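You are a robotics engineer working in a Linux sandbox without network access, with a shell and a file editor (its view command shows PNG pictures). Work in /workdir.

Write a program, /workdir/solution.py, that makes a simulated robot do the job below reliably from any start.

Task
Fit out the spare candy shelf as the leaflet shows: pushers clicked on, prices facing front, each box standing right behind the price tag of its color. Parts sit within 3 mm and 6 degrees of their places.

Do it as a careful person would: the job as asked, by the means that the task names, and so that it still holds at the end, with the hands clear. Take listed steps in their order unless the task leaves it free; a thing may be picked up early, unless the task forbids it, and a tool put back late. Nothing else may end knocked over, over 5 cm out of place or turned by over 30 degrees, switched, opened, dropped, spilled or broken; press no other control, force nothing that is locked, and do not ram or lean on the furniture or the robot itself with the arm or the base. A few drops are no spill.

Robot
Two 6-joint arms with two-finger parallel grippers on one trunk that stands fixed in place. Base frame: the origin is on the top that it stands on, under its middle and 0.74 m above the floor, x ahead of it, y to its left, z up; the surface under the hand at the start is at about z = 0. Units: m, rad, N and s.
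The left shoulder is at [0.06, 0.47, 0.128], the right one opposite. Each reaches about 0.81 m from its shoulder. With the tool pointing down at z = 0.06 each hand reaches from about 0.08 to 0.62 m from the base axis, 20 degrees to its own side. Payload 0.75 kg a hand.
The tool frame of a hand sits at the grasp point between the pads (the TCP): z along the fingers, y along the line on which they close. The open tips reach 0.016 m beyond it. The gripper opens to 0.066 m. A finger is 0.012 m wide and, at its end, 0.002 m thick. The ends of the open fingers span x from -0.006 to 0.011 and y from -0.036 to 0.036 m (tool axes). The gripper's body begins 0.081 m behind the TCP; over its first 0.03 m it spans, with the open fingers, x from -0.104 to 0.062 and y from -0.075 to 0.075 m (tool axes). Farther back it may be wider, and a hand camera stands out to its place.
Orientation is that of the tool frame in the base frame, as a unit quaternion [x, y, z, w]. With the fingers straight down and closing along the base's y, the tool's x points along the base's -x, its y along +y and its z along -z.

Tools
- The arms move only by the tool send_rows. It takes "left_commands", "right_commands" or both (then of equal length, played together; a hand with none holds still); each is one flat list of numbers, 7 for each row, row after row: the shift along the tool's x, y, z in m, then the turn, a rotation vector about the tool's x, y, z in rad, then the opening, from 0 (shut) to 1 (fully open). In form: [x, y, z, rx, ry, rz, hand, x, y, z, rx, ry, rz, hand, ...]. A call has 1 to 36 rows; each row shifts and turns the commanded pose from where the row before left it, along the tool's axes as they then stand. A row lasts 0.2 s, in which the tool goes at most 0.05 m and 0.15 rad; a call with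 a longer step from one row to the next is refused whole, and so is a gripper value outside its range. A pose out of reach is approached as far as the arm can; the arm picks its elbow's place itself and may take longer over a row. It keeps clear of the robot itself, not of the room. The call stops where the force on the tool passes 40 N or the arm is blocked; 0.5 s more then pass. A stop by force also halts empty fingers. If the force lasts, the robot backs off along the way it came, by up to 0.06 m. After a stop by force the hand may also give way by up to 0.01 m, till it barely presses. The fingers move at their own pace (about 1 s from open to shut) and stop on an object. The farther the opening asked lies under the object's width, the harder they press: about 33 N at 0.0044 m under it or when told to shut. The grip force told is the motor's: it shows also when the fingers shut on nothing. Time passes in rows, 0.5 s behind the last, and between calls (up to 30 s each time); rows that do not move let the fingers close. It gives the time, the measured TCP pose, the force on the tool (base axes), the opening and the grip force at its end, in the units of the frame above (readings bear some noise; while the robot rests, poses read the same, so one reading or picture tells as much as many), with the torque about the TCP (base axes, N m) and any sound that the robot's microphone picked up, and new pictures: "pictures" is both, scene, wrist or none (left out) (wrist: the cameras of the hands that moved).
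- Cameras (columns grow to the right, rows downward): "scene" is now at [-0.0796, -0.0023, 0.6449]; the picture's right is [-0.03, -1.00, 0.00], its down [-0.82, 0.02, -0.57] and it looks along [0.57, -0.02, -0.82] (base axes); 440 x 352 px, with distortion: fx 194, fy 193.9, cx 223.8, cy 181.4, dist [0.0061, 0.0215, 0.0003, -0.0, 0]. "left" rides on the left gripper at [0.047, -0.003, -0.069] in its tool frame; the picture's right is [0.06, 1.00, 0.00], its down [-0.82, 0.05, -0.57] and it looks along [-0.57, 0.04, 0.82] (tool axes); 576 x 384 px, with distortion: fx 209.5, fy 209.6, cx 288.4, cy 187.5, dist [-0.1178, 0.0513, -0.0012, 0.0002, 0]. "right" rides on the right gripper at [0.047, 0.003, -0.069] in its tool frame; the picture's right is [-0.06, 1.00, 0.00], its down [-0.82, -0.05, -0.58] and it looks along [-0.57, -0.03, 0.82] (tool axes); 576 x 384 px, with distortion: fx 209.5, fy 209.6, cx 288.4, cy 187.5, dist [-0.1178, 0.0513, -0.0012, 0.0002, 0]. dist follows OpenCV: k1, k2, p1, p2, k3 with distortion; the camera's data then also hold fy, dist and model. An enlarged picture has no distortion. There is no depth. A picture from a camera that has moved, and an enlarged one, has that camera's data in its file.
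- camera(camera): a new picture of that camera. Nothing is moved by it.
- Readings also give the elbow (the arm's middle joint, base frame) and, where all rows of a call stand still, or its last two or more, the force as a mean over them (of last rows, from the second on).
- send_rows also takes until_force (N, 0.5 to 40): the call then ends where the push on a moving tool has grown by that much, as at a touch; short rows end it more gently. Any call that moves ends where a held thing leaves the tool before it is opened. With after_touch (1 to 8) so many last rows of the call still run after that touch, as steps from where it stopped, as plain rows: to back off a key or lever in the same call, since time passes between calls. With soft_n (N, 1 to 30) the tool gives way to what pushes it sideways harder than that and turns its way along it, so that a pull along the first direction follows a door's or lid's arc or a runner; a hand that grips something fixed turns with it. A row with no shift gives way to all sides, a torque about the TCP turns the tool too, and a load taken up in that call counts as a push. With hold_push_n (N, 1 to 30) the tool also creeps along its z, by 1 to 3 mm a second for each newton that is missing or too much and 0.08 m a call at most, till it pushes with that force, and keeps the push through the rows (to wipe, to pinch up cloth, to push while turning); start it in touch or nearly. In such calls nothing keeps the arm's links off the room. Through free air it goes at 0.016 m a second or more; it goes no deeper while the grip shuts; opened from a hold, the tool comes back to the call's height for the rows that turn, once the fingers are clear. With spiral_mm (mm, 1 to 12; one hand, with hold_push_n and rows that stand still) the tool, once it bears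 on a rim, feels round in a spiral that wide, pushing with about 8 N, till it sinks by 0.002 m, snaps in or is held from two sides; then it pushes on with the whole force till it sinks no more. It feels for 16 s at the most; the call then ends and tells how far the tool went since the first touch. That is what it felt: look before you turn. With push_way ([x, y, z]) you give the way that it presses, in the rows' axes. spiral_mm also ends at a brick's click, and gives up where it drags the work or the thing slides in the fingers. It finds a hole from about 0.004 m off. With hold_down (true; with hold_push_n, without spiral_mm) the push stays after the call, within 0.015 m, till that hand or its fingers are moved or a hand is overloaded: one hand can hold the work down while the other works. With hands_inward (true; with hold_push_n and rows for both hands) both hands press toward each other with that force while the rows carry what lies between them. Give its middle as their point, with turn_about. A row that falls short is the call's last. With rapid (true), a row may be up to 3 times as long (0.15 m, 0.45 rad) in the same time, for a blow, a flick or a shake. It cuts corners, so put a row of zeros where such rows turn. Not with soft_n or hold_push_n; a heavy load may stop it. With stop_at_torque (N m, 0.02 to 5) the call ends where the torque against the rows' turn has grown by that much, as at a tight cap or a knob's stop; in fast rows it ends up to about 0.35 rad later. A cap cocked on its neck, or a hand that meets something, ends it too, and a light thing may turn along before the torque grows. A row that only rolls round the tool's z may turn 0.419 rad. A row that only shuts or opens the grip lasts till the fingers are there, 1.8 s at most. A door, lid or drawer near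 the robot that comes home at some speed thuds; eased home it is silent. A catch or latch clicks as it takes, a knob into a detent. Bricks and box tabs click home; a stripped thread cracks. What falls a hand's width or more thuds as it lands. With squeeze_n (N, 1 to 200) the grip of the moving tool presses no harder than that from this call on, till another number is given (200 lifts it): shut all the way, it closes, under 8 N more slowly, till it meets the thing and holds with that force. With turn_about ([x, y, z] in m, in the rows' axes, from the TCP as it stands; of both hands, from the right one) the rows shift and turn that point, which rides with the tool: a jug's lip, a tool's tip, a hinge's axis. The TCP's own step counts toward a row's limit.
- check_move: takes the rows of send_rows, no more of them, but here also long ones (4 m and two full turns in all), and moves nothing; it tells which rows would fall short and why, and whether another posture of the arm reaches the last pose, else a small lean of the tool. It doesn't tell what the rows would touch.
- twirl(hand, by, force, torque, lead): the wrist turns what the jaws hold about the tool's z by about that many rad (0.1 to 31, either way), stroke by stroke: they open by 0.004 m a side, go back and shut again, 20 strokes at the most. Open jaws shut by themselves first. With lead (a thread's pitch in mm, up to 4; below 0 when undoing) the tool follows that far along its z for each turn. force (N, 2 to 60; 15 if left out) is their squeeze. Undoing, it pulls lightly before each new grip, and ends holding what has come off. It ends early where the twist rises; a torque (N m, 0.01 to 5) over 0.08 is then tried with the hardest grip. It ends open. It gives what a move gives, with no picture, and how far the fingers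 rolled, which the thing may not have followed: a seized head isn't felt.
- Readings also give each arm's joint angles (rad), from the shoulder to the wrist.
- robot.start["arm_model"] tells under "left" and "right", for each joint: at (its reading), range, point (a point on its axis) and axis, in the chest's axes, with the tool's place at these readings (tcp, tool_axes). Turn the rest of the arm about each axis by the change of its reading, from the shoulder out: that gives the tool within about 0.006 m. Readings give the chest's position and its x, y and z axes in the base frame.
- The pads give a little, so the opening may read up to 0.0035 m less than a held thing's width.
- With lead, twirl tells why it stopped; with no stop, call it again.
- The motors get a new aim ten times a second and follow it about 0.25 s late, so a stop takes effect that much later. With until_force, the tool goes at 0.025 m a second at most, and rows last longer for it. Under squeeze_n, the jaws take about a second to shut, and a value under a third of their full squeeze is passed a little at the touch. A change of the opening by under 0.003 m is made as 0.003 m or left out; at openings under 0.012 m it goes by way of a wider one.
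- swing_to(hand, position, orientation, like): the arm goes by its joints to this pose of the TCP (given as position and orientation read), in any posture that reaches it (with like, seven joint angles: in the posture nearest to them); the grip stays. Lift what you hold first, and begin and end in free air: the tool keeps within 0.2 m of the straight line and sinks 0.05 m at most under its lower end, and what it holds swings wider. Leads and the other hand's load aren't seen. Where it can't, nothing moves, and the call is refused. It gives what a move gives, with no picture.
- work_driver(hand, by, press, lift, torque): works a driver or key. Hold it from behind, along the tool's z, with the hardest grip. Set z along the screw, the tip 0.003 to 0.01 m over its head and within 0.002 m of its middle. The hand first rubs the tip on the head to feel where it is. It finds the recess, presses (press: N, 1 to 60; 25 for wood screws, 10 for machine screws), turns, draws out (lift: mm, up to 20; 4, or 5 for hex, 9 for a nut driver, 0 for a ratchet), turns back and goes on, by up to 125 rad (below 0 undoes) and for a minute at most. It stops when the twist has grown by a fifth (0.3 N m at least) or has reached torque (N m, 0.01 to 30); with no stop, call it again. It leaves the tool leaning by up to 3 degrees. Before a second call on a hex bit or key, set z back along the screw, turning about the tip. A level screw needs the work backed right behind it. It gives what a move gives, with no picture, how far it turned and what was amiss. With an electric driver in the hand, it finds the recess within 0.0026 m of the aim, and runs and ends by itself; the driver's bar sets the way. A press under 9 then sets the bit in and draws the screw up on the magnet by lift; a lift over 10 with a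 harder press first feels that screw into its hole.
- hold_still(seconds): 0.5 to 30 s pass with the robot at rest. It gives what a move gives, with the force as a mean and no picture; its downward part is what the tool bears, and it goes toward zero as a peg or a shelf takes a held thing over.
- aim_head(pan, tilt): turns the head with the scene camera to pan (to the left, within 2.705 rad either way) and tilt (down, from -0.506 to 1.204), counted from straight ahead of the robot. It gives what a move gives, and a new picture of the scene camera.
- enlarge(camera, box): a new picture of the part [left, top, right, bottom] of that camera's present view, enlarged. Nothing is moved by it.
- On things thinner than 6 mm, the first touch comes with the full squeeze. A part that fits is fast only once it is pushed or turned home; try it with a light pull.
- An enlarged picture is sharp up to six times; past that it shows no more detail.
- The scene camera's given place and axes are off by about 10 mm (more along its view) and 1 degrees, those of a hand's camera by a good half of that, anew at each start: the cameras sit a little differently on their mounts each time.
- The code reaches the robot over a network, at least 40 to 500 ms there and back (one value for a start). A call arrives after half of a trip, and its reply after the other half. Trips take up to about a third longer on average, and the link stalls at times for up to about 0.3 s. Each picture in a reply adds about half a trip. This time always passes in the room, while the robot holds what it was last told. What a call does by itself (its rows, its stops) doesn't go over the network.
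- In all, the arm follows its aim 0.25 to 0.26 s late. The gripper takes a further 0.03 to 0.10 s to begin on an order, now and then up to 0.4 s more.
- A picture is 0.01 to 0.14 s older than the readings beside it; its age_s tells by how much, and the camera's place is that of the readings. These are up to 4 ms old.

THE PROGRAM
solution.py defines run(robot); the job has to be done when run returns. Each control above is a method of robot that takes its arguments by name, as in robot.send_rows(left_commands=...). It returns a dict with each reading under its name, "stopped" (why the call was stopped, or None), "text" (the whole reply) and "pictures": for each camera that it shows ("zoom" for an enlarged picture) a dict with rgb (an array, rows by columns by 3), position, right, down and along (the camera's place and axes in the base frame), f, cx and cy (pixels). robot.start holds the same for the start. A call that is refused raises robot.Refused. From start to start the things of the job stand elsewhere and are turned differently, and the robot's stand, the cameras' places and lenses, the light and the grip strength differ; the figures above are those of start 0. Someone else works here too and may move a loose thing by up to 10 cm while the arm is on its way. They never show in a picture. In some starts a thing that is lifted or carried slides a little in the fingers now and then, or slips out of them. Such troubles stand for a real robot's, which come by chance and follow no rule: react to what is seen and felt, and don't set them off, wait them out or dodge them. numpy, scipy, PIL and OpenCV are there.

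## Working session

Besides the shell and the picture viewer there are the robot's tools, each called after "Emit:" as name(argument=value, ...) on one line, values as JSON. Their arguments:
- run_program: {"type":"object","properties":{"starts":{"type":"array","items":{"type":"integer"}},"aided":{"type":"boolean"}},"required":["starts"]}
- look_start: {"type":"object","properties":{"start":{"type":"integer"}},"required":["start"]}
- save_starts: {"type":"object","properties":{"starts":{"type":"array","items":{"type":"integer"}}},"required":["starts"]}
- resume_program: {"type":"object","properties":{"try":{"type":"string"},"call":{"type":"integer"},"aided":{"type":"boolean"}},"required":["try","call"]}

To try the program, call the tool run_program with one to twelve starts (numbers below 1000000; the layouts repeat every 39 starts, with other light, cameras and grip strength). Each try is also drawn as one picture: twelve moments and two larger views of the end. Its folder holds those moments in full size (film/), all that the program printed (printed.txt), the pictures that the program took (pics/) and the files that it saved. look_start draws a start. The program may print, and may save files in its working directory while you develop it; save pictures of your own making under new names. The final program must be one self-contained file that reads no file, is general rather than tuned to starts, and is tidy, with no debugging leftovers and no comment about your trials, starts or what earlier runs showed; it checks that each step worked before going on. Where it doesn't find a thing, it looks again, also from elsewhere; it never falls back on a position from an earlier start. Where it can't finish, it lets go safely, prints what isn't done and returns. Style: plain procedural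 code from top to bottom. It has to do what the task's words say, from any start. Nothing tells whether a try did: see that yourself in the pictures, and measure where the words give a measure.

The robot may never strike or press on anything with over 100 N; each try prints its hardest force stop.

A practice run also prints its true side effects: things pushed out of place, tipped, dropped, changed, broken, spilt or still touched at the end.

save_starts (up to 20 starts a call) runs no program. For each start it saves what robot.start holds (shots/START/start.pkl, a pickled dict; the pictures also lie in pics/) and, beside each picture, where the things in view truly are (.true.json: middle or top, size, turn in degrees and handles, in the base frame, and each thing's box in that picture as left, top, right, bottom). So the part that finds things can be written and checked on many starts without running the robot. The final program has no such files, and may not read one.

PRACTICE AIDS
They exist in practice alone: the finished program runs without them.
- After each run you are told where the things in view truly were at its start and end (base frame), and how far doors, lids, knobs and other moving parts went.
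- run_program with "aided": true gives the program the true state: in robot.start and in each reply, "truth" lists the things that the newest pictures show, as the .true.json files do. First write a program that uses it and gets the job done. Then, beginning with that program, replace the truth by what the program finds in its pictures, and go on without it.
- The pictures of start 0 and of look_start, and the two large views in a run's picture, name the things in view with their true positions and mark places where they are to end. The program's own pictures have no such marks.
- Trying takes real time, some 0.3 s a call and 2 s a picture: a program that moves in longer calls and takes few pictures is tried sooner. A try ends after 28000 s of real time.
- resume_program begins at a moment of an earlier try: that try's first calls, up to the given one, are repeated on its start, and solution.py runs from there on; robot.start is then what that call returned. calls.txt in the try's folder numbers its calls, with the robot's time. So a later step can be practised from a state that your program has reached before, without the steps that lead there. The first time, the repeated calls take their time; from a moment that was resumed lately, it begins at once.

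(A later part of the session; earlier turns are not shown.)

```bash
cd /workdir && cat src/g_main.py src/z_debug.py
```

```text
# ---------------------------------------------------------------- the job

HEAD_AIMS = ((0, 0.95), (0.15, 0.9), (-0.15, 0.9), (0, 0.8))
TRIES = 9


def new_part(name, kind, model):
    """'place' is where on the shelf the part has been set; 'shunned' holds extra costs of grasps that have failed."""
    shunned = {hand: np.zeros(len(KINDS[kind]['grasps']['poses'])) for hand in HANDS}
    return dict(name=name, kind=kind, model=model, pose=None, place=None, fallen=False, unread=False, backdrop=None, shunned=shunned)


def get_bearings(world):
    """Finds the shelf and reads the leaflet, turning the head if need be. Gives the lanes' colours."""
    for arm in world['arms'].values():
        drive(world, arm, [arm['q'], PARKED])
    for pan, tilt in HEAD_AIMS:
        world.update(scene=camera_place(world['robot'].aim_head(pan=pan, tilt=tilt)['pictures']['scene']), shelf=None, leaflet=None)
        view = table_view(world)
        seen = find_shelf(world, view, spread(15, 2))
        if seen is not None:
            world['shelf'] = level(seen)
            view['T'] = world['scene'] = world['shelf'] @ inv(seen) @ world['scene']
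            world['leaflet'] = find_leaflet(world, view)
            colours = read_leaflet(world)
            note(colours, st(inv(world['shelf']) @ world['leaflet']))  #dbg
            if colours:
                return colours
    raise RuntimeError('the shelf or its leaflet is not to be seen')


def list_steps(world, colours):
    """The leaflet's steps: the parts that will do for each, and its place on the shelf."""
    dividers = [new_part('divider', 'divider', DIVIDER) for _ in GUIDES]
    pushers = [new_part('pusher', 'pusher', PUSHER) for _ in LANES]
    tags = [new_part(f'{colour} price tag', 'tag', TAGS[colour]) for colour in colours]
    boxes = [new_part(f'{colour} box', 'box', BOXES[colour]) for colour in colours]
    world['parts'] = dividers + pushers + tags + boxes
    return ([(dividers, (0, y * MM)) for y in GUIDES] + [(pushers, (STUD_X * MM, y * MM)) for y in LANES]
            + [([tag], (HOLDER_X * MM, y * MM)) for tag, y in zip(tags, LANES)]
            + [([box], (BOX_X * MM, y * MM)) for box, y in zip(boxes, LANES)])


def open_steps(steps):
    return [(candidates, place) for candidates, place in steps if all(part['place'] != place for part in candidates)]


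def take_stock(world):
    """With the arms out of the way, checks the parts that have been set in and finds the others."""
    park(world)
    follow_shelf(world)
    view = look(world, 'scene', apply(world['shelf'], SHELF['corners']), 0.03)
    for part in world['parts']:
        if part['place'] and part['kind'] != 'pusher':
            check_place(world, part, [view])
    view = table_view(world)
    survey(world, view)
    dbg_survey(world, view)  #dbg
    for part in world['parts']:
        if part['pose'] is None:
            seek(world, part, view)


def in_the_way(world, part):
    return part['fallen'] or abs((inv(world['shelf']) @ part['pose'])[:2, 3]).max() < 0.125


def fit_one(world, candidates, place):
    """Takes one of the candidates to the place: one that is in a hand or in the way, else the handiest."""
    loose = [part for part in candidates if part['pose'] is not None and not part['place']]
    if not loose:
        raise RuntimeError(f"the {candidates[0]['name']} is not to be seen")
    held = [part for part in loose if holder(world, part)]
    plans = [(*plan(world, part, place), part) for part in held or loose]
    cost, chain, part = min(plans, key=lambda item: item[0] - 100 * in_the_way(world, item[2]))
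    note('PLAN', part['name'], '%.1f' % cost, [(h, int(i)) for h, i in chain], CLOCK[0])  #dbg
    if not chain:
        if held:
            put_down(world, holder(world, part))
        else:
            doubt(world, part)
        raise RuntimeError(f"no way was found to take the {part['name']} to its place")
    for hand, index in chain[len(held):]:
        giver = holder(world, part)
        if giver and part['unread']:
            break
        if giver:
            q = meeting(world, part, giver, inv(giver['grip']), index)
            if q is None:
                raise RuntimeError(f"no place was found to pass the {part['name']} from hand to hand")
            travel(world, giver, q)
            see_grip(world, giver, held_views(world, giver))
        take(world, world['arms'][hand], part, index)
    if part['unread']:
        show(world, holder(world, part))
    else:
        set_in(world, holder(world, part), part, place)


def draw_back(world):
    for arm in world['arms'].values():
        if tool_pose(arm)[2, 3] < 0.14:
            rise(world, arm, 0.15 - tool_pose(arm)[2, 3])


def next_step(world, steps, tries):
    """Of the open steps of the kind that is due: one for a part that is in a hand, else the one tried least."""
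    due = [step for step in open_steps(steps) if step[0][0]['kind'] == open_steps(steps)[0][0][0]['kind']]
    return min(due, key=lambda step: (not any(holder(world, part) for part in step[0]), tries[step[1]]))


def work(world, steps):
    """Does the steps that are still open, over and over, till none is left or one has been tried too often."""
    tries = {place: 0 for _, place in steps}
    while max(tries.values()) < TRIES:
        place = steps[-1][1]
        try:
            draw_back(world)
            if not any(arm['part'] for arm in world['arms'].values()):
                take_stock(world)
            if not open_steps(steps):
                return
            candidates, place = next_step(world, steps, tries)
            fit_one(world, candidates, place)
        except world['troubles'] as trouble:
            print('Trying again:', trouble)
            note('TROUBLE', trouble, CLOCK, '' if isinstance(trouble, RuntimeError) else __import__('traceback').format_exc())  #dbg
        tries[place] += 1


def clear_hands(world):
    """Puts down what the hands still hold and takes them out of the way."""
    for _ in range(3):
        try:
            draw_back(world)
            for arm in world['arms'].values():
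                if arm['part']:
                    put_down(world, arm)
            park(world)
            return
        except world['troubles'] as trouble:
            print('The hands are not clear yet:', trouble)


def run(robot):
    robot = Spy(robot)  #dbg
    world = dict(robot=robot, arms={hand: new_arm(hand, robot.start) for hand in HANDS}, shelf=None, leaflet=None, parts=[], doubted=[],
                 heard='', chance=np.random.default_rng(0), troubles=(RuntimeError, ValueError, robot.Refused))
    steps = []
    try:
        steps = list_steps(world, get_bearings(world))
        survey(world, table_view(world))
        for arm in world['arms'].values():
            if not any(calibrate(world, arm, first) for first in (0, 3, 7)):
                raise RuntimeError(f"the {arm['hand']} hand's camera doesn't find the shelf")
        work(world, steps)
    except world['troubles'] as trouble:
        print('Giving up:', trouble)
        note('TROUBLE', __import__('traceback').format_exc())  #dbg
    clear_hands(world)
    undone = [candidates[0]['name'] for candidates, _ in open_steps(steps)] if steps else ['everything']
    print('Not done: ' + ', '.join(undone) if undone else 'The shelf is fitted out.')


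import pickle
from PIL import Image
np.set_printoptions(precision=1, suppress=True, linewidth=200)
CLOCK = [0, 0]
def note(*a):
    with open('log.txt', 'a') as f: print(*a, file=f)
def st(T):
    s = to_step(T); return np.r_[s[:3] * 1000, s[3:] / DEG]
def extra(reply):
    return {k: v for k, v in reply.items() if not (k.startswith(('left_', 'right_', 'chest', 'head', 'left joints', 'right joints')) or k in ('stopped', 'text', 'clock', 'truth', 'pictures'))} or ''
class Spy:
    def __init__(self, robot): self.robot = robot; self.start = robot.start; self.Refused = robot.Refused
    def __getattr__(self, name):
        def call(**k):
            r = getattr(self.robot, name)(**k); CLOCK[0] = r.get('clock', CLOCK[0]); CLOCK[1] += 1
            if name == 'send_rows' and (r['stopped'] or extra(r)): note('  !! call', CLOCK[1], CLOCK[0], r['stopped'], extra(r))
            return r
        return call
def draw(model, T, view, others=(), img=None):
    if img is None: img = view['rgb'].astype(np.uint8)
    e = seen_edges(model, T, view, others)
    if len(e['uv']) < 2: return img
    off, q = find_edges(model, view, e, 2)
    for uv, o, qq in zip(e['uv'], off, q):
        c = (0, 255, 0) if qq > 0.3 and abs(o) < 1 else (255, 255, 0) if qq > 0.3 else (255, 0, 255)
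        cv2.circle(img, tuple(np.round(uv * 16).astype(int).tolist()), 12, c, -1, cv2.LINE_AA, 4)
    return img
def dbg(world, tag, part, T, views, text):
    name = '%04d_%s' % (CLOCK[1], tag)
    note('  ', name, part['name'], text, CLOCK[0])
    if not views: return
    ims = [draw(part['model'], T, v, obstacles(world, part)) for v in views]
    Image.fromarray(np.hstack([np.pad(i, ((0, 384 - len(i)), (0, 0), (0, 0))) if len(i) <= 384 else i for i in ims])).save(name + '.jpg', quality=90)
    if tag == 'seek' or part['fallen'] or (tag == 'grip' and (part['kind'] == 'divider' or CLOCK[1] % 5 == 0)): pickle.dump(dict(T=T, kind=part['kind'], colour=part['model']['colour'], shelf=world['shelf'], others=obstacles(world, part), rest=obstacles(world)[len(SHELF['planes']):],
                     arms={h: {k: v for k, v in a.items() if k != 'part'} | dict(holds=a['part'] is part) for h, a in world['arms'].items()},
                     views=[dict(rgb=v['rgb'].astype(np.uint8), f=v['f'], centre=v['centre'], T=v['T'], balls=v['balls']) for v in views]), open(name + '.pkl', 'wb'))
def dbg_survey(world, view):
    img = draw(LEAFLET, world['leaflet'], view)
    for p in world['parts']:
        if p['pose'] is None: note('  MISSING', p['name'])
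        else: img = draw(p['model'], part_pose(world, p), view, obstacles(world, p), img)
    Image.fromarray(img).save('%04d_survey.jpg' % CLOCK[1], quality=90)
    if CLOCK[1] < 80 or any(p['pose'] is None for p in world['parts']): pickle.dump(dict(arms={h: {k: v for k, v in a.items() if k != 'part'} for h, a in world['arms'].items()}, backdrop=next((p['backdrop'] for p in world['parts'] if p['pose'] is None), None), shelf=world['shelf'], leaflet=world['leaflet'], parts=[(p['name'], p['pose'], p['place']) for p in world['parts']],
                     view=dict(rgb=view['rgb'].astype(np.uint8), f=view['f'], centre=view['centre'], T=view['T'], balls=view['balls'])), open('%04d_survey.pkl' % CLOCK[1], 'wb'))
```

```bash
cd /workdir && cat src/a_geometry.py src/b_shapes.py
```

```text
"""Fits out the spare candy shelf: dividers, pushers, price tags and boxes, in the leaflet's order.

Poses are 4 x 4 matrices in a world frame that lies on the table, close to the robot's base frame.
"""
import itertools

import cv2
import numpy as np
from scipy.optimize import least_squares
from scipy.spatial import ConvexHull
from scipy.spatial.transform import Rotation

MM = 0.001
DEG = np.pi / 180
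X, Y, Z = np.eye(3)
inv = np.linalg.inv
norm = np.linalg.norm


# ---------------------------------------------------------------- poses

def shift(x=0.0, y=0.0, z=0.0):
    T = np.eye(4)
    T[:3, 3] = x, y, z
    return T


def turn(axis, angle):
    """Turn about the axis 0, 1 or 2; many angles give many poses."""
    i, j = (axis + 1) % 3, (axis + 2) % 3
    T = np.tile(np.eye(4), np.shape(angle) + (1, 1))
    T[..., i, i] = T[..., j, j] = np.cos(angle)
    T[..., j, i] = np.sin(angle)
    T[..., i, j] = -np.sin(angle)
    return T


def frame(rotation, position=(0, 0, 0)):
    T = shift(*position)
    T[:3, :3] = rotation
    return T


def from_step(step):
    """Pose from a shift and a rotation vector."""
    return frame(cv2.Rodrigues(np.array(step[3:], float))[0], step[:3])


def to_step(T):
    return np.r_[T[:3, 3], Rotation.from_matrix(T[:3, :3]).as_rotvec()]


def apply(T, points):
    return np.asarray(points) @ np.swapaxes(T[..., :3, :3], -1, -2) + T[..., None, :3, 3]


def unit(v):
    return v / np.maximum(norm(v, axis=-1, keepdims=True), 1e-12)


def spread(shifts, turns):
    """Six tolerances from millimetres and degrees."""
    return np.r_[np.ones(3) * shifts * MM, np.ones(3) * turns * DEG]


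def adjoint(T):
    """Carries a small step from the frame T to the frame that T is given in."""
    R = T[:3, :3]
    return np.block([[R, np.cross(T[:3, 3], R.T).T], [np.zeros((3, 3)), R]])


# ---------------------------------------------------------------- arm kinematics

HANDS = ('left', 'right')
OTHER = {'left': 'right', 'right': 'left'}
SIDE = {'left': 1, 'right': -1}
SHOULDER = {hand: np.array([0.06, 0.47 * SIDE[hand], 0.128]) for hand in HANDS}
UPPER_ARM, FOREARM, TOOL = 0.30594, 0.3, 0.1998
JOINT_LOW = np.array([-2.9, -1.55, 0.3, -2.95, 0.25, -2.95])
JOINT_HIGH = np.array([2.9, 1.38, 2.8, 2.95, 2.14, 2.95])
JOINT_ZERO = np.array([0, 0.1957, -0.1957, 0, -0.0005, 0])
DOWN = turn(1, np.pi)
OPENING = 0.066


def links(hand, q):
    """Frames of the elbow, the wrist and the tool at the joint angles q."""
    q = np.moveaxis(q, -1, 0)
    elbow = shift(*SHOULDER[hand]) @ turn(2, q[0]) @ turn(1, q[1]) @ shift(z=UPPER_ARM)
    wrist = elbow @ turn(1, q[2]) @ shift(z=FOREARM)
    return elbow, wrist, wrist @ turn(2, q[3]) @ turn(1, q[4]) @ turn(2, q[5]) @ shift(z=TOOL)


def angles(hand, T):
    """Joint angles of a tool pose. Out of reach, the elbow comes out straight."""
    w = np.moveaxis(T[..., :3, 3] - T[..., :3, 2] * TOOL - SHOULDER[hand], -1, 0)
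    bend = np.arccos(np.clip(((w * w).sum(0) - UPPER_ARM ** 2 - FOREARM ** 2) / (2 * UPPER_ARM * FOREARM), -1, 1))
    waist = np.arctan2(w[1], w[0])
    lean = np.arctan2(np.hypot(w[0], w[1]), w[2]) - np.arctan2(FOREARM * np.sin(bend), UPPER_ARM + FOREARM * np.cos(bend))
    M = turn(1, -lean - bend) @ turn(2, -waist) @ T
    return np.stack([waist, lean, bend, np.arctan2(M[..., 1, 2], M[..., 0, 2]), np.arccos(np.clip(M[..., 2, 2], -1, 1)),
                     np.arctan2(M[..., 2, 1], -M[..., 2, 0])], -1)


def joint_room(q):
    """Distance to the nearest joint limit."""
    return np.minimum(q - JOINT_LOW, JOINT_HIGH - q).min(-1)


# ---------------------------------------------------------------- shapes of the things (millimetres)

FACES = 10


def solid(points, edges='outline', rounding=0.5, sign=1, weight=1.0, opaque=True):
    """A convex piece. Its edges show as 'outline', 'all', 'top' or 'none'; sign -1 is darker than its ground."""
    points = np.array(points, float) * MM
    planes = ConvexHull(points).equations
    planes = planes[np.unique(np.round(planes, 5) + 0.0, axis=0, return_index=True)[1]]
    return dict(points=points, planes=planes, edges=edges, rounding=rounding * MM, sign=sign, weight=weight, opaque=opaque)


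def block(xs, ys, zs, **looks):
    return solid(list(itertools.product(xs, ys, zs)), **looks)


def prism(outline, ys, **looks):
    return solid([(x, y, z) for x, z in outline for y in ys], **looks)


def edge_samples(piece, spacing):
    """Rows of place, direction, both face normals and the looks, along the edges of a piece."""
    rows = []
    for a, b in itertools.combinations(piece['planes'][np.argsort(-piece['planes'][:, 2])], 2):
        ends = piece['points'][(abs(piece['points'] @ np.c_[a[:3], b[:3]] + [a[3], b[3]]) < 1e-6).all(1)]
        if len(ends) < 2 or (piece['edges'] == 'top' and a[2] < 0.5):
            continue
        length = norm(ends[1] - ends[0])
        if length < 0.0025 or a[:3] @ b[:3] > 0.9:
            continue
        count = max(2, int(length / spacing + 0.4))
        margin = min(0.25, (piece['rounding'] + 0.0005) / length)
        inset = piece['rounding'] * (a[:3] + b[:3]) / (1 + a[:3] @ b[:3])
        for share in margin + (1 - 2 * margin) * (np.arange(count) + 0.5) / count:
            rows.append([*(ends[0] + (ends[1] - ends[0]) * share - inset), *unit(ends[1] - ends[0]), *a[:3], *b[:3],
                         piece['rounding'], piece['sign'], piece['weight'], piece['edges'] != 'outline', piece['edges'] == 'top'])
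    return rows


def rest_poses(corners, middle):
    """Upright first, then the other ways in which a thing lies firmly on a level top, its middle over the origin."""
    planes = solid(corners / MM)['planes']
    poses = [shift(*-middle[:2])]
    for plane in planes[abs(planes[:, 2]) < 0.99]:
        height = -(plane[:3] @ middle + plane[3])
        if np.sort(-(planes[:, :3] @ middle + planes[:, 3]) / np.maximum(planes[:, :3] @ plane[:3], 1e-6))[0] > height - 1e-6:
            R = Rotation.align_vectors([-Z], [plane[:3]])[0].as_matrix()
            pose = frame(R, height * Z - R @ middle)
            foot = apply(pose, corners)
            if np.linalg.svd(foot[foot[:, 2] < 1e-5, :2])[1][1] > 0.2 * height:
                poses.append(pose)
    return poses


def middle_of(model, T):
    return apply(T, [model['middle']])[0]


def leaning_poses(model):
    """The ways in which a thing may lie flat or across others, its middle over the origin."""
    tilts = [np.eye(4)] + [turn(axis, angle * DEG) for axis in (0, 1) for angle in (-40, -20, 20, 40)]
    poses = [tilt @ rest for rest in model['rests'] for tilt in tilts]
    return [shift(*-middle_of(model, T)[:2], -apply(T, model['corners'])[:, 2].min()) @ T for T in poses]


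def shape(pieces, spacing=0.003, colour='white', tint=(0.33, 0.33, 0.33), lax=0.0):
    """A thing made of convex pieces. Its colour stands out by tint; lax lets edges of any other contrast count."""
    rows = np.array([row for piece in pieces if piece['edges'] != 'none' for row in edge_samples(piece, spacing)])
    opaque = [piece for piece in pieces if piece['opaque']]
    corners = np.concatenate([piece['points'] for piece in opaque])
    middle = np.average([piece['points'].mean(0) for piece in opaque], 0, [ConvexHull(piece['points']).volume for piece in opaque])
    return dict(points=rows[:, :3], along=rows[:, 3:6], upper=rows[:, 6:9], lower=rows[:, 9:12], rounding=rows[:, 12],
                sign=rows[:, 13], weight=rows[:, 14], creased=rows[:, 15] > 0, top=rows[:, 16] > 0,
                planes=np.array([np.resize(piece['planes'], (FACES, 4)) for piece in opaque]),
                pieces=[piece['points'] for piece in opaque], corners=corners, middle=middle, size=norm(np.ptp(corners, axis=0)),
                rests=rest_poses(corners, middle), colour=colour, tint=np.array(tint, np.float32), lax=lax)


TRAY_FLOOR, RIM = 0.004, 0.018
LANES = (81, 0, -81)
GUIDES = (40.5, -40.5)
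BOX_X = -85.9
FLOOR, STUD_X, PAD_TOP, STUD_TOP, HOLDER_X, HOLDER_TOP, REAR_GUIDE_TOP = 5, 60, 8.8, 16, -107.5, 20, 39.6


def shelf_shape():
    """x points to the back wall, y to the left; the origin lies under the middle of the floor."""
    wall = dict(rounding=0.6, sign=0, weight=0.5)
    pieces = [block((-103, 103), (-123, 123), (0.3, FLOOR), edges='none'),
              block((100, 103), (-123, 123), (0.3, 59.7), **wall), block((-103, -100), (-123, 123), (0.3, 21.8), **wall)]
    for side in (1, -1):
        pieces.append(prism([(-103, 0.3), (103, 0.3), (103, 43.5), (-98.2, 43.5), (-103, 21.8)], (120 * side, 123 * side), **wall))
        for y in GUIDES:
            post = (y + 1.8 * side, y + 5 * side)
            pieces.append(block((92, 100), post, (FLOOR, REAR_GUIDE_TOP), edges='top', rounding=0.6))
            pieces.append(block((-100, -92), post, (FLOOR, 21.8), edges='top', rounding=0.6))
    for y in LANES:
        pieces += [block((-88, 100), (y - 3, y + 3), (FLOOR - 1, FLOOR), edges='top', rounding=0, sign=-1, opaque=False),
                   block((STUD_X - 15, STUD_X + 15), (y - 13, y + 13), (FLOOR, PAD_TOP), rounding=0.8, sign=-1),
                   block((STUD_X - 6.1, STUD_X + 6.1), (y - 6.1, y + 6.1), (PAD_TOP, 15.8), edges='top', rounding=1),
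                   block((-111.9, -103), (y - 28.8, y + 28.8), (0, 19.8), rounding=0.8, sign=-1),
                   block((HOLDER_X - 1.9, HOLDER_X + 1.9), (y - 25.5, y + 25.5), (19, 20.1), edges='top', rounding=0, sign=-1,
                         opaque=False),
                   block((103, 123.6), (y - 21.8, y + 21.8), (6.5, 49.6), rounding=2.5, sign=-1, weight=0.5)]
    return shape(pieces)


TINTS = {'red': (0.6, -0.9, 0.0), 'green': (-0.7, 0.7, 0.0), 'yellow': (0.0, 0.7, -0.7)}
SHELF = shelf_shape()
LEAFLET = shape([prism([(0, 0), (3, 0), (156, 263.5), (153, 265)], (-210, 210))], 0.008, tint=(0.0, 0.3, 0.7), lax=0.5)
DIVIDER = shape([prism([(-99.5, 4), (-95.5, 0), (95.5, 0), (99.5, 4), (99.5, 53), (94.5, 58), (-94.5, 58), (-99.5, 53)], (-1.5, 1.5),
                       sign=0, weight=0.5),
                 block((-93, 93), (-1.5, 1.5), (57, 58), edges='top', opaque=False)])
DIVIDER['weight'] = DIVIDER['weight'] * np.where(abs(DIVIDER['along'][:, 0]) < 0.9, 3, 1)
PUSHER = shape([block((-20.2, -16.4), (-28, 28), (0, 64), rounding=1.4),
                block((-16.4, 16.5), (-15, 15), (0, 14), edges='all', rounding=1.4),
                prism([(-16.4, 14), (11.4, 14), (-16.4, 40.2)], (-2, 2), edges='all')], 0.002, tint=(0.1, 0.3, 0.6), lax=0.4)
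TAGS = {colour: shape([block((-1.5, 1.5), (-25, 25), (0, 38))], 0.002, colour, tint, 0.15) for colour, tint in TINTS.items()}
BOXES = {colour: shape([block((-13, 13), (-31, 31), (0, 92), edges='all')], 0.003, colour, tint, 0.3) for colour, tint in TINTS.items()}


def plane_distance(planes, points):
    """Distance of each point from the nearest piece, below zero inside it."""
    flat = planes.reshape(-1, 4).astype(np.float32)
    heights = flat[:, :3] @ points.reshape(-1, 3).T.astype(np.float32) + flat[:, 3:]
    return heights.reshape(len(planes), FACES, -1).max(1).min(0).reshape(points.shape[:-1])


# ---------------------------------------------------------------- the robot as a set of balls (x, y, z, radius)

TIP = 0.016
PALM = np.array([(x, y, -86, 19) for x in (-6, 6) for y in range(-60, 61, 20)]
                + [(30, 0, -86, 14), (50, 0, -80, 15), (-45, 0, -118, 22), (-70, 0, -116, 29), (-88, 0, -108, 29)]
                + [(0, 0, z, 36) for z in (-120, -145, -170, -198)]) * MM
FINGER_BALLS = 78


def hand_balls(width):
    """The gripper in its tool frame, fingers first."""
    back = np.array([1.5, 4, 7, 10.5, 14.5, 19, 24.5, 31, 39, 48, 58, 68, 80]) * MM
    radius = np.clip(0.0008 + 0.195 * back, 0.0015, 0.0105)
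    reach = np.minimum(0.006 + 0.36 * back, 0.029) - radius
    fingers = [np.c_[0.002 + rib * reach, side * (width / 2 + 0.085 * back + radius), TIP - back, radius]
               for side in (1, -1) for rib in (-1, 0, 1)]
    return np.concatenate(fingers + [PALM])


def moved(T, balls):
    centres = apply(T, balls[..., :3])
    return np.concatenate([centres, np.broadcast_to(balls[..., 3:], centres.shape[:-1] + (1,))], -1)


def arm_balls(hand, q):
    elbow, wrist, _ = links(hand, q)
    upper = np.array([(-0.03, 0, -back, 0.048) for back in (0, 0.05, 0.1, 0.15, 0.2, 0.25)])
    fore = np.array([(0, 0, -back, 0.04) for back in (0.03, 0.07, 0.11, 0.15, 0.19, 0.23, 0.27)])
    return np.concatenate([moved(elbow, upper), moved(wrist, fore)], -2)


def ball_gap(a, b):
    """Least gap between two sets of balls; a may hold many sets."""
    squares = (a[..., :3] ** 2).sum(-1)[..., None] + (b[:, :3] ** 2).sum(-1) - 2 * a[..., :3] @ b[:, :3].T
    return (np.sqrt(np.maximum(squares, 0)) - a[..., 3:] - b[:, 3]).min((-1, -2))
```

```bash
cd /workdir && cat src/c_vision.py
```

```text
# ---------------------------------------------------------------- fitting shapes to pictures

def camera_place(picture):
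    axes = np.c_[picture['right'], picture['down'], picture['along']]
    return frame(Rotation.from_matrix(axes).as_matrix(), picture['position'])


def make_view(picture, T, balls):
    """An enlarged picture, the camera's pose, and the robot's balls that may hide things in it."""
    return dict(rgb=picture['rgb'].astype(np.float32), f=picture['f'], centre=np.array([picture['cx'], picture['cy']]) - 0.5,
                T=T, balls=balls[norm(balls[:, :3] - T[:3, 3], axis=1) > balls[:, 3] + 0.006], blurs={})


def blurred(view, step):
    if step not in view['blurs']:
        view['blurs'][step] = cv2.GaussianBlur(view['rgb'], (0, 0), 0.8 * step)
    return view['blurs'][step]


def brightness(view, channel):
    return np.log(blurred(view, 1)[..., channel] + 20)


def project(view, points):
    """Pixels of points that are given in the camera's frame."""
    return points[..., :2] / np.maximum(points[..., 2:], 1e-3) * view['f'] + view['centre']


def pixels(view, points):
    return project(view, apply(inv(view['T']), points))


def at_height(view, uv, z):
    """The point at the height z that is seen at a pixel."""
    way = np.append((uv - view['centre']) / view['f'], np.ones(np.shape(uv)[:-1] + (1,)), -1) @ view['T'][:3, :3].T
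    return view['T'][:3, 3] + way * (z - view['T'][2, 3]) / np.minimum(way[..., 2:], -1e-3)


def sample(image, uv):
    uv = uv.astype(np.float32)
    return cv2.remap(image, uv[..., 0], uv[..., 1], cv2.INTER_LINEAR, borderMode=cv2.BORDER_REPLICATE)


def behind_pieces(planes, eye, points, grow, skip):
    """Which points do the pieces, grown a little, hide from the eye? The first bit of each ray doesn't count."""
    ways = (eye - points).T.astype(np.float32)
    flat = planes.reshape(-1, 4).astype(np.float32)
    rate = flat[:, :3] @ ways
    share = -(flat[:, :3] @ points.T.astype(np.float32) + flat[:, 3:] - grow) / np.where(abs(rate) < 1e-9, 1e-9, rate)
    enter = np.where(rate < -1e-9, share, -9).reshape(len(planes), FACES, -1).max(1)
    leave = np.where(rate >= -1e-9, share, 9).reshape(len(planes), FACES, -1).min(1)
    return (np.maximum(enter, skip / norm(ways, axis=0)) < np.minimum(leave, 1)).any(0)


def behind_balls(balls, eye, points):
    centres = balls[:, :3] - eye
    depth = np.clip(unit(points - eye) @ centres.T, 0, norm(points - eye, axis=1)[:, None])
    misses = (centres ** 2).sum(1) - 2 * depth * (unit(points - eye) @ centres.T) + depth ** 2
    return (misses < (balls[:, 3] + 0.002) ** 2).any(1)


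def seen_edges(model, T, view, others):
    """The edge points of a shape at the pose T that a view shows, with pixels, outward normals and weights."""
    to_camera = inv(view['T']) @ T
    eye = inv(to_camera)[:3, 3]
    ray = unit(eye - model['points'])
    upper, lower = (model['upper'] * ray).sum(1), (model['lower'] * ray).sum(1)
    least = np.minimum(upper, lower)
    crease = (least > 0) & model['creased']
    keep = np.where(least > 0, np.where(crease, least > 0.02, least < 0.03), np.maximum(upper, lower) > 0)
    keep &= (~model['top'] | (upper > 0.15)) & (abs((model['along'] * ray).sum(1)) < 0.97)
    out = unit(np.cross(model['along'], ray))
    out *= np.sign((out * (model['lower'] + np.where(crease, -1, 1)[:, None] * model['upper'])).sum(1))[:, None]
    ridge = unit(model['upper'] * np.where(model['top'], 0.3, 1)[:, None] + model['lower'])
    points = model['points'] + model['rounding'][:, None] * np.where(crease[:, None], ridge, out)
    local = apply(to_camera, points)
    uv = project(view, local)
    keep &= (local[:, 2] > 0.02) & (uv > 4).all(1) & (uv < np.array(view['rgb'].shape[1::-1]) - 5).all(1)
    i = np.flatnonzero(keep)
    if len(i):
        i = i[~behind_pieces(model['planes'], eye, points[i], -0.0003, 0.0012)]
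    if len(i) and len(view['balls']):
        i = i[~behind_balls(view['balls'], view['T'][:3, 3], apply(T, points[i]))]
    if len(i) and len(others):
        i = i[~behind_pieces(others, view['T'][:3, 3], apply(T, points[i]), 0.0005, 0.002)]
    along = unit(project(view, apply(to_camera, points[i] + 1e-4 * model['along'][i])) - uv[i])
    normal = np.c_[-along[:, 1], along[:, 0]]
    normal *= np.sign(((project(view, apply(to_camera, points[i] + 1e-4 * out[i])) - uv[i]) * normal).sum(1))[:, None]
    inner = crease[i] & ~model['top'][i]
    return dict(points=points[i], uv=uv[i], normal=normal, inner=inner, sign=np.where(inner, 0, model['sign'][i]),
                weight=model['weight'][i] * np.where(inner, 0.3, 1) * np.clip(np.maximum(upper, lower)[i] / 0.25, 0.1, 1))


def find_edges(model, view, edges, reach):
    """How many pixels each edge lies from where it is expected, and how clear it is."""
    step = 1 if reach < 9 else 2 if reach < 20 else 4
    count = int(np.ceil(reach / step)) + 2
    offsets = np.arange(-count, count + 1.0) * step
    uv = edges['uv'][:, None] + offsets[:, None] * edges['normal'][:, None]
    along = edges['normal'][:, None, ::-1] * [step, -step]
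    profile = sum(sample(blurred(view, step), uv + k * along) for k in (-1.5, 0, 1.5)) / 3
    drop = profile[:, :-2] - profile[:, 2:]
    strength = np.maximum(drop @ model['tint'] * edges['sign'][:, None],
                          norm(drop, axis=2) * 0.6 * np.where(edges['sign'], model['lax'], 1)[:, None])
    level = profile[:, 2:-2].mean(2) + 40
    before, here, after = strength[:, :-2], strength[:, 1:-1], strength[:, 2:]
    peak = (here >= before) & (here > after)
    best = np.arange(len(uv)), (peak * here / (here + 0.15 * level) * np.exp(-0.7 * (offsets[2:-2] / reach) ** 2)).argmax(1)
    fine = 0.5 * (before - after)[best] / np.minimum((before - 2 * here + after)[best], -1e-9)
    return offsets[2:-2][best[1]] + step * np.clip(fine, -0.5, 0.5), peak[best] * np.clip((here[best] / level[best] - 0.025) / 0.1, 0, 1)


def belief(T, axes, tolerances):
    """Information about a pose T, from tolerances along and about the axes of another frame."""
    rows = adjoint(inv(axes) @ T) / tolerances[:, None]
    return rows.T @ rows


def fit(model, T, views, others, prior, reaches=(4, 2.5, 1.5, 1, 0.6), start=None):
    """Refines a pose on the edges in the views; reaches are in millimetres.

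    Gives the pose, the share of its visible edges that were found, and the pose's information matrix.
    """
    expected, share, information = T, 0.0, prior
    T = T if start is None else start
    for reach in reaches:
        found = []
        for view in views:
            edges = seen_edges(model, T, view, others)
            if len(edges['uv']) >= 6:
                scale = view['f'] * MM / np.median(norm(apply(T, edges['points']) - view['T'][:3, 3], axis=1))
                span = np.clip(reach * scale, 2, 48)
                offset, clear = find_edges(model, view, edges, span)
                found.append((view, edges, edges['uv'] + offset[:, None] * edges['normal'], clear * edges['weight'], span, scale))
        if not found:
            return T, 0.0, prior
        for _ in range(3):
            information, slope, matched = prior, prior @ to_step(inv(expected) @ T), 0.0
            for view, edges, goal, weight, span, scale in found:
                to_camera = inv(view['T']) @ T
                local = apply(to_camera, edges['points'])
                error = ((project(view, local) - goal) * edges['normal']).sum(1)
                pull = np.c_[edges['normal'], -(edges['normal'] * local[:, :2]).sum(1) / local[:, 2]] * view['f'] / local[:, 2:]
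                pull = pull @ to_camera[:3, :3]
                rows = np.c_[pull, np.cross(edges['points'], pull)]
                trust = weight / (1 + (error / (0.35 * span)) ** 2) ** 2 / (0.5 * span) ** 2
                information = information + rows.T @ (rows * trust[:, None])
                slope = slope + rows.T @ (trust * error)
                matched += (weight * np.exp(-(error / max(1.2, 0.5 * scale)) ** 2)).sum()
            T = T @ from_step(-np.linalg.solve(information, slope))
        share = matched / (sum(item[1]['weight'].sum() for item in found) + 4)
    return T, share, information


def stain(view, colour, most=1):
    """How much each pixel looks like the stuff of a thing: 0 is not at all, 1 or more is clearly."""
    if colour not in view:
        image = blurred(view, 1)
        r, g, b = np.moveaxis(np.log(image + 15), -1, 0)
        warm, sunny = r - g, g - b
        if colour == 'red':
            value = np.minimum(warm - 1.6 * sunny - 0.05, warm - 0.15) / 0.15
        elif colour == 'green':
            value = np.minimum(-warm - 0.08, sunny - 0.04) / 0.12
        elif colour == 'yellow':
            value = np.minimum(np.minimum(sunny - 2 * warm - 0.08, sunny - 0.18), 2 * warm + 0.25) / 0.15
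        elif colour == 'grey':
            value = np.minimum((0.2 - (r - b)) / 0.15, (np.percentile(g, 90) - 0.1 - g) / 0.2)
        else:
            value = np.minimum((0.33 - abs(r - b - 0.05)) / 0.12, (b - np.percentile(g, 80) + 0.5) / 0.2)
        view[colour] = value
    return np.clip(view[colour], 0, most)


def outline_mask(model, T, view, grow=0):
    mask = np.zeros(view['rgb'].shape[:2], np.uint8)
    for piece in model['pieces']:
        corners = np.clip(pixels(view, apply(T, piece)), -3000, 3000)
        cv2.fillConvexPoly(mask, cv2.convexHull(np.round(corners).astype(np.int32)), 1)
    return cv2.dilate(mask, np.ones((2 * grow + 1,) * 2)) > 0


def slopes(image, step):
    """Soft unit gradients of an image, blurred for a search in steps of so many pixels."""
    soft = cv2.GaussianBlur(image, (0, 0), max(0.7, 0.55 * step))
    gradient = np.dstack([cv2.Sobel(soft, cv2.CV_32F, 1, 0), cv2.Sobel(soft, cv2.CV_32F, 0, 1)]) * max(step, 1.3) / 8
    return gradient / (norm(gradient, axis=2, keepdims=True) + 0.12)


def ranked(results):
    return sorted(results, key=lambda result: -result[0])


def slide_scores(model, poses, view, image, others, slides, step):
    """How well the shape's outline suits an image that is bright on it, for each of the poses and each slide from there."""
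    gradient = slopes(image, step * view['f'] / norm(middle_of(model, poses[0]) - view['T'][:3, 3]))
    moves = (slides @ view['T'][:3, :3]).T.astype(np.float32)
    scores = np.zeros((len(poses), len(slides)))
    for T, score in zip(poses, scores):
        edges = seen_edges(model, T, view, others)
        i = np.flatnonzero(~edges['inner'])
        i = i[::len(i) // 90 + 1]
        if len(i) > 8:
            x, y, z = apply(inv(view['T']) @ T, edges['points'][i]).T.astype(np.float32)[:, None] + moves[..., None]
            uv = np.dstack([part / z * float(view['f']) + float(centre) for part, centre in zip((x, y), view['centre'])])
            drop = -np.einsum('ijk,jk->ij', sample(gradient, uv), edges['normal'][i])
            drop = np.where(edges['sign'][i], np.maximum(drop * edges['sign'][i], 0), drop)
            score[:] = (drop ** 2 @ edges['weight'][i]) / (edges['weight'][i].sum() + 10)
    return scores


def slide_grid(axes, span, step):
    line = np.arange(-span, span + 1e-6, step)
    return np.array(list(itertools.product(line, line))) @ axes


def search(model, poses, view, image, others, span, step, count):
    """The best places of a shape that is slid over the table from each of the poses."""
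    slides = slide_grid([X, Y], span, step)
    scores = slide_scores(model, poses, view, image, others, slides, step)
    return [shift(*slides[scores[i].argmax()]) @ poses[i] for i in np.argsort(-scores.max(1))[:count] if scores[i].any()]


def likeness(model, T, views, others):
    """How well the views bear out a shape at the pose T: its edges are there, with its colour inside them."""
    scores, weights = [0.0], [8.0]
    for view in views:
        edges = seen_edges(model, T, view, others)
        if len(edges['uv']) >= 6:
            scale = view['f'] * MM / norm(middle_of(model, T) - view['T'][:3, 3])
            offset, clear = find_edges(model, view, edges, max(2, 1.5 * scale))
            inside = edges['uv'] - edges['normal'] * np.clip(1.3 * scale, 1, 3)
            lining = np.where(edges['sign'], sample(stain(view, model['colour']), inside[None])[0], 1)
            scores += list(clear * np.exp(-(offset / max(1.2, 0.8 * scale)) ** 2) * (0.3 + 0.7 * lining))
            weights += list(edges['weight'])
    return np.average(scores, weights=weights)


def peaks(image, apart, least, count):
    """The highest places of an image, as pixels."""
    image, found = image.astype(np.float32), []
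    while len(found) < count and image.max() > least:
        row, column = np.unravel_index(image.argmax(), image.shape)
        cv2.circle(image, (int(column), int(row)), apart, 0, -1)
        found.append(np.array([column, row], float))
    return found


def blobs(model, view, free, count):
    """The free pixels at which a patch of a thing's colour and size stands out most from its ground."""
    scale = 16 * view['T'][2, 3] / (-view['T'][2, 2] * view['f'] * model['size'])
    layers = np.dstack([np.log(view['rgb'] + 15), 0.3 * stain(view, model['colour']) * free])
    small = cv2.GaussianBlur(cv2.resize(layers, None, fx=scale, fy=scale, interpolation=cv2.INTER_AREA), (0, 0), 0.8)
    ring = [np.roll(small, (round(10 * np.sin(angle)), round(10 * np.cos(angle))), (0, 1)) for angle in np.arange(0, 360, 30) * DEG]
    contrast = np.percentile(norm(small - np.array(ring), axis=3), 30, axis=0)
    return [(uv + 0.5) / scale for uv in peaks(contrast * small[..., 3], 5, 0.008, count)]


def blob_guesses(model, rests, view, spots, others):
    """Poses of a thing that suit the patches of its colour at these pixels."""
    image, guesses = stain(view, model['colour'], 2.5) + stain(view, model['colour']) / 2, []
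    for uv in spots:
        poses = []
        for rest in rests:
            spot = at_height(view, uv, middle_of(model, rest)[2] + TRAY_FLOOR)
            poses += list(shift(*spot[:2], TRAY_FLOOR) @ turn(2, np.arange(0, 360 if model is PUSHER else 180, 9) * DEG) @ rest)
        guesses += search(model, poses, view, image, others, 0.4 * model['size'], 0.0025, 4 + min(2 * len(rests), 20))
    return guesses


def line_guesses(view, free, heights, rolls):
    """Poses of a divider whose top edge lies on a straight line in the picture, with its ends at two of these heights."""
    lines = cv2.createLineSegmentDetector().detect(blurred(view, 1)[..., 2].astype(np.uint8))[0]
    guesses = []
    for ends in [] if lines is None else lines.reshape(-1, 2, 2):
        for pair in itertools.product(heights, heights) if free[tuple(ends.mean(0)[::-1].astype(int))] else []:
            a, b = at_height(view, ends, np.array(pair)[:, None])
            length = norm(b - a)
            if 0.08 < length < 0.215:
                line = shift(*(a + b) / 2) @ turn(2, np.arctan2(*(b - a)[1::-1])) @ turn(1, np.arcsin((a - b)[2] / length))
                guesses += [line @ turn(0, roll) @ shift(x * (0.096 - length / 2), 0, -0.058) for roll in rolls for x in (-1, 0, 1)]
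    return guesses


def best_poses(model, guesses, views, others, tolerances, least=0.2):
    """The guesses that fit best, refined, as pairs of likeness and pose."""
    results = []
    for guess in guesses:
        prior = belief(guess, shift(*middle_of(model, guess)), tolerances)
        T = fit(model, guess, views, others, prior, (6, 4, 2.5))[0]
        if likeness(model, T, views, others) >= least:
            T = fit(model, T, views, others, prior, (2.5, 1.5, 1))[0]
            results.append((likeness(model, T, views, others), T))
    return ranked(results)


def print_bands(model, T, view, others):
    """How busy the print is, and how pure the colour, in the lower, middle and upper band of a thing's front; NaN where hidden."""
    low, high = model['corners'].min(0), model['corners'].max(0)
    heights = np.array([[0.2], [0.51], [0.78]]) + np.linspace(-0.1, 0.1, 6)
    points = apply(T, [(low[0], y * high[1], z * high[2]) for z in heights.ravel() for y in np.linspace(-0.7, 0.7, 36)])
    eye, uv = view['T'][:3, 3], pixels(view, points)
    seen = ~behind_pieces(others, eye, points, 0.0005, 0.002) & ~behind_balls(view['balls'], eye, points)
    seen &= (uv > 4).all(1) & (uv < np.array(view['rgb'].shape[1::-1]) - 5).all(1) & (unit(points - eye) @ T[:3, 0] > 0.3)
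    if seen.mean() < 0.3 or sample(stain(view, model['colour']), uv[None])[0, seen].mean() < 0.15:
        return np.full((2, 3), np.nan)
    face = sample(blurred(view, 1), uv.reshape(heights.size, -1, 2))
    busy = norm(np.log(face + 20) - cv2.blur(np.log(face + 20), (7, 1)), axis=2).ravel()
    purity = (face @ model['tint']).ravel()
    purity = np.clip(purity / max(np.percentile(purity[seen], 85), 10), 0, 1)
    bands = [seen & (np.arange(len(seen)) * 3 // len(seen) == band) for band in range(3)]
    return np.transpose([(np.percentile(busy[i], 82), purity[i].mean()) if i.mean() > 0.1 else (np.nan, np.nan) for i in bands])
```

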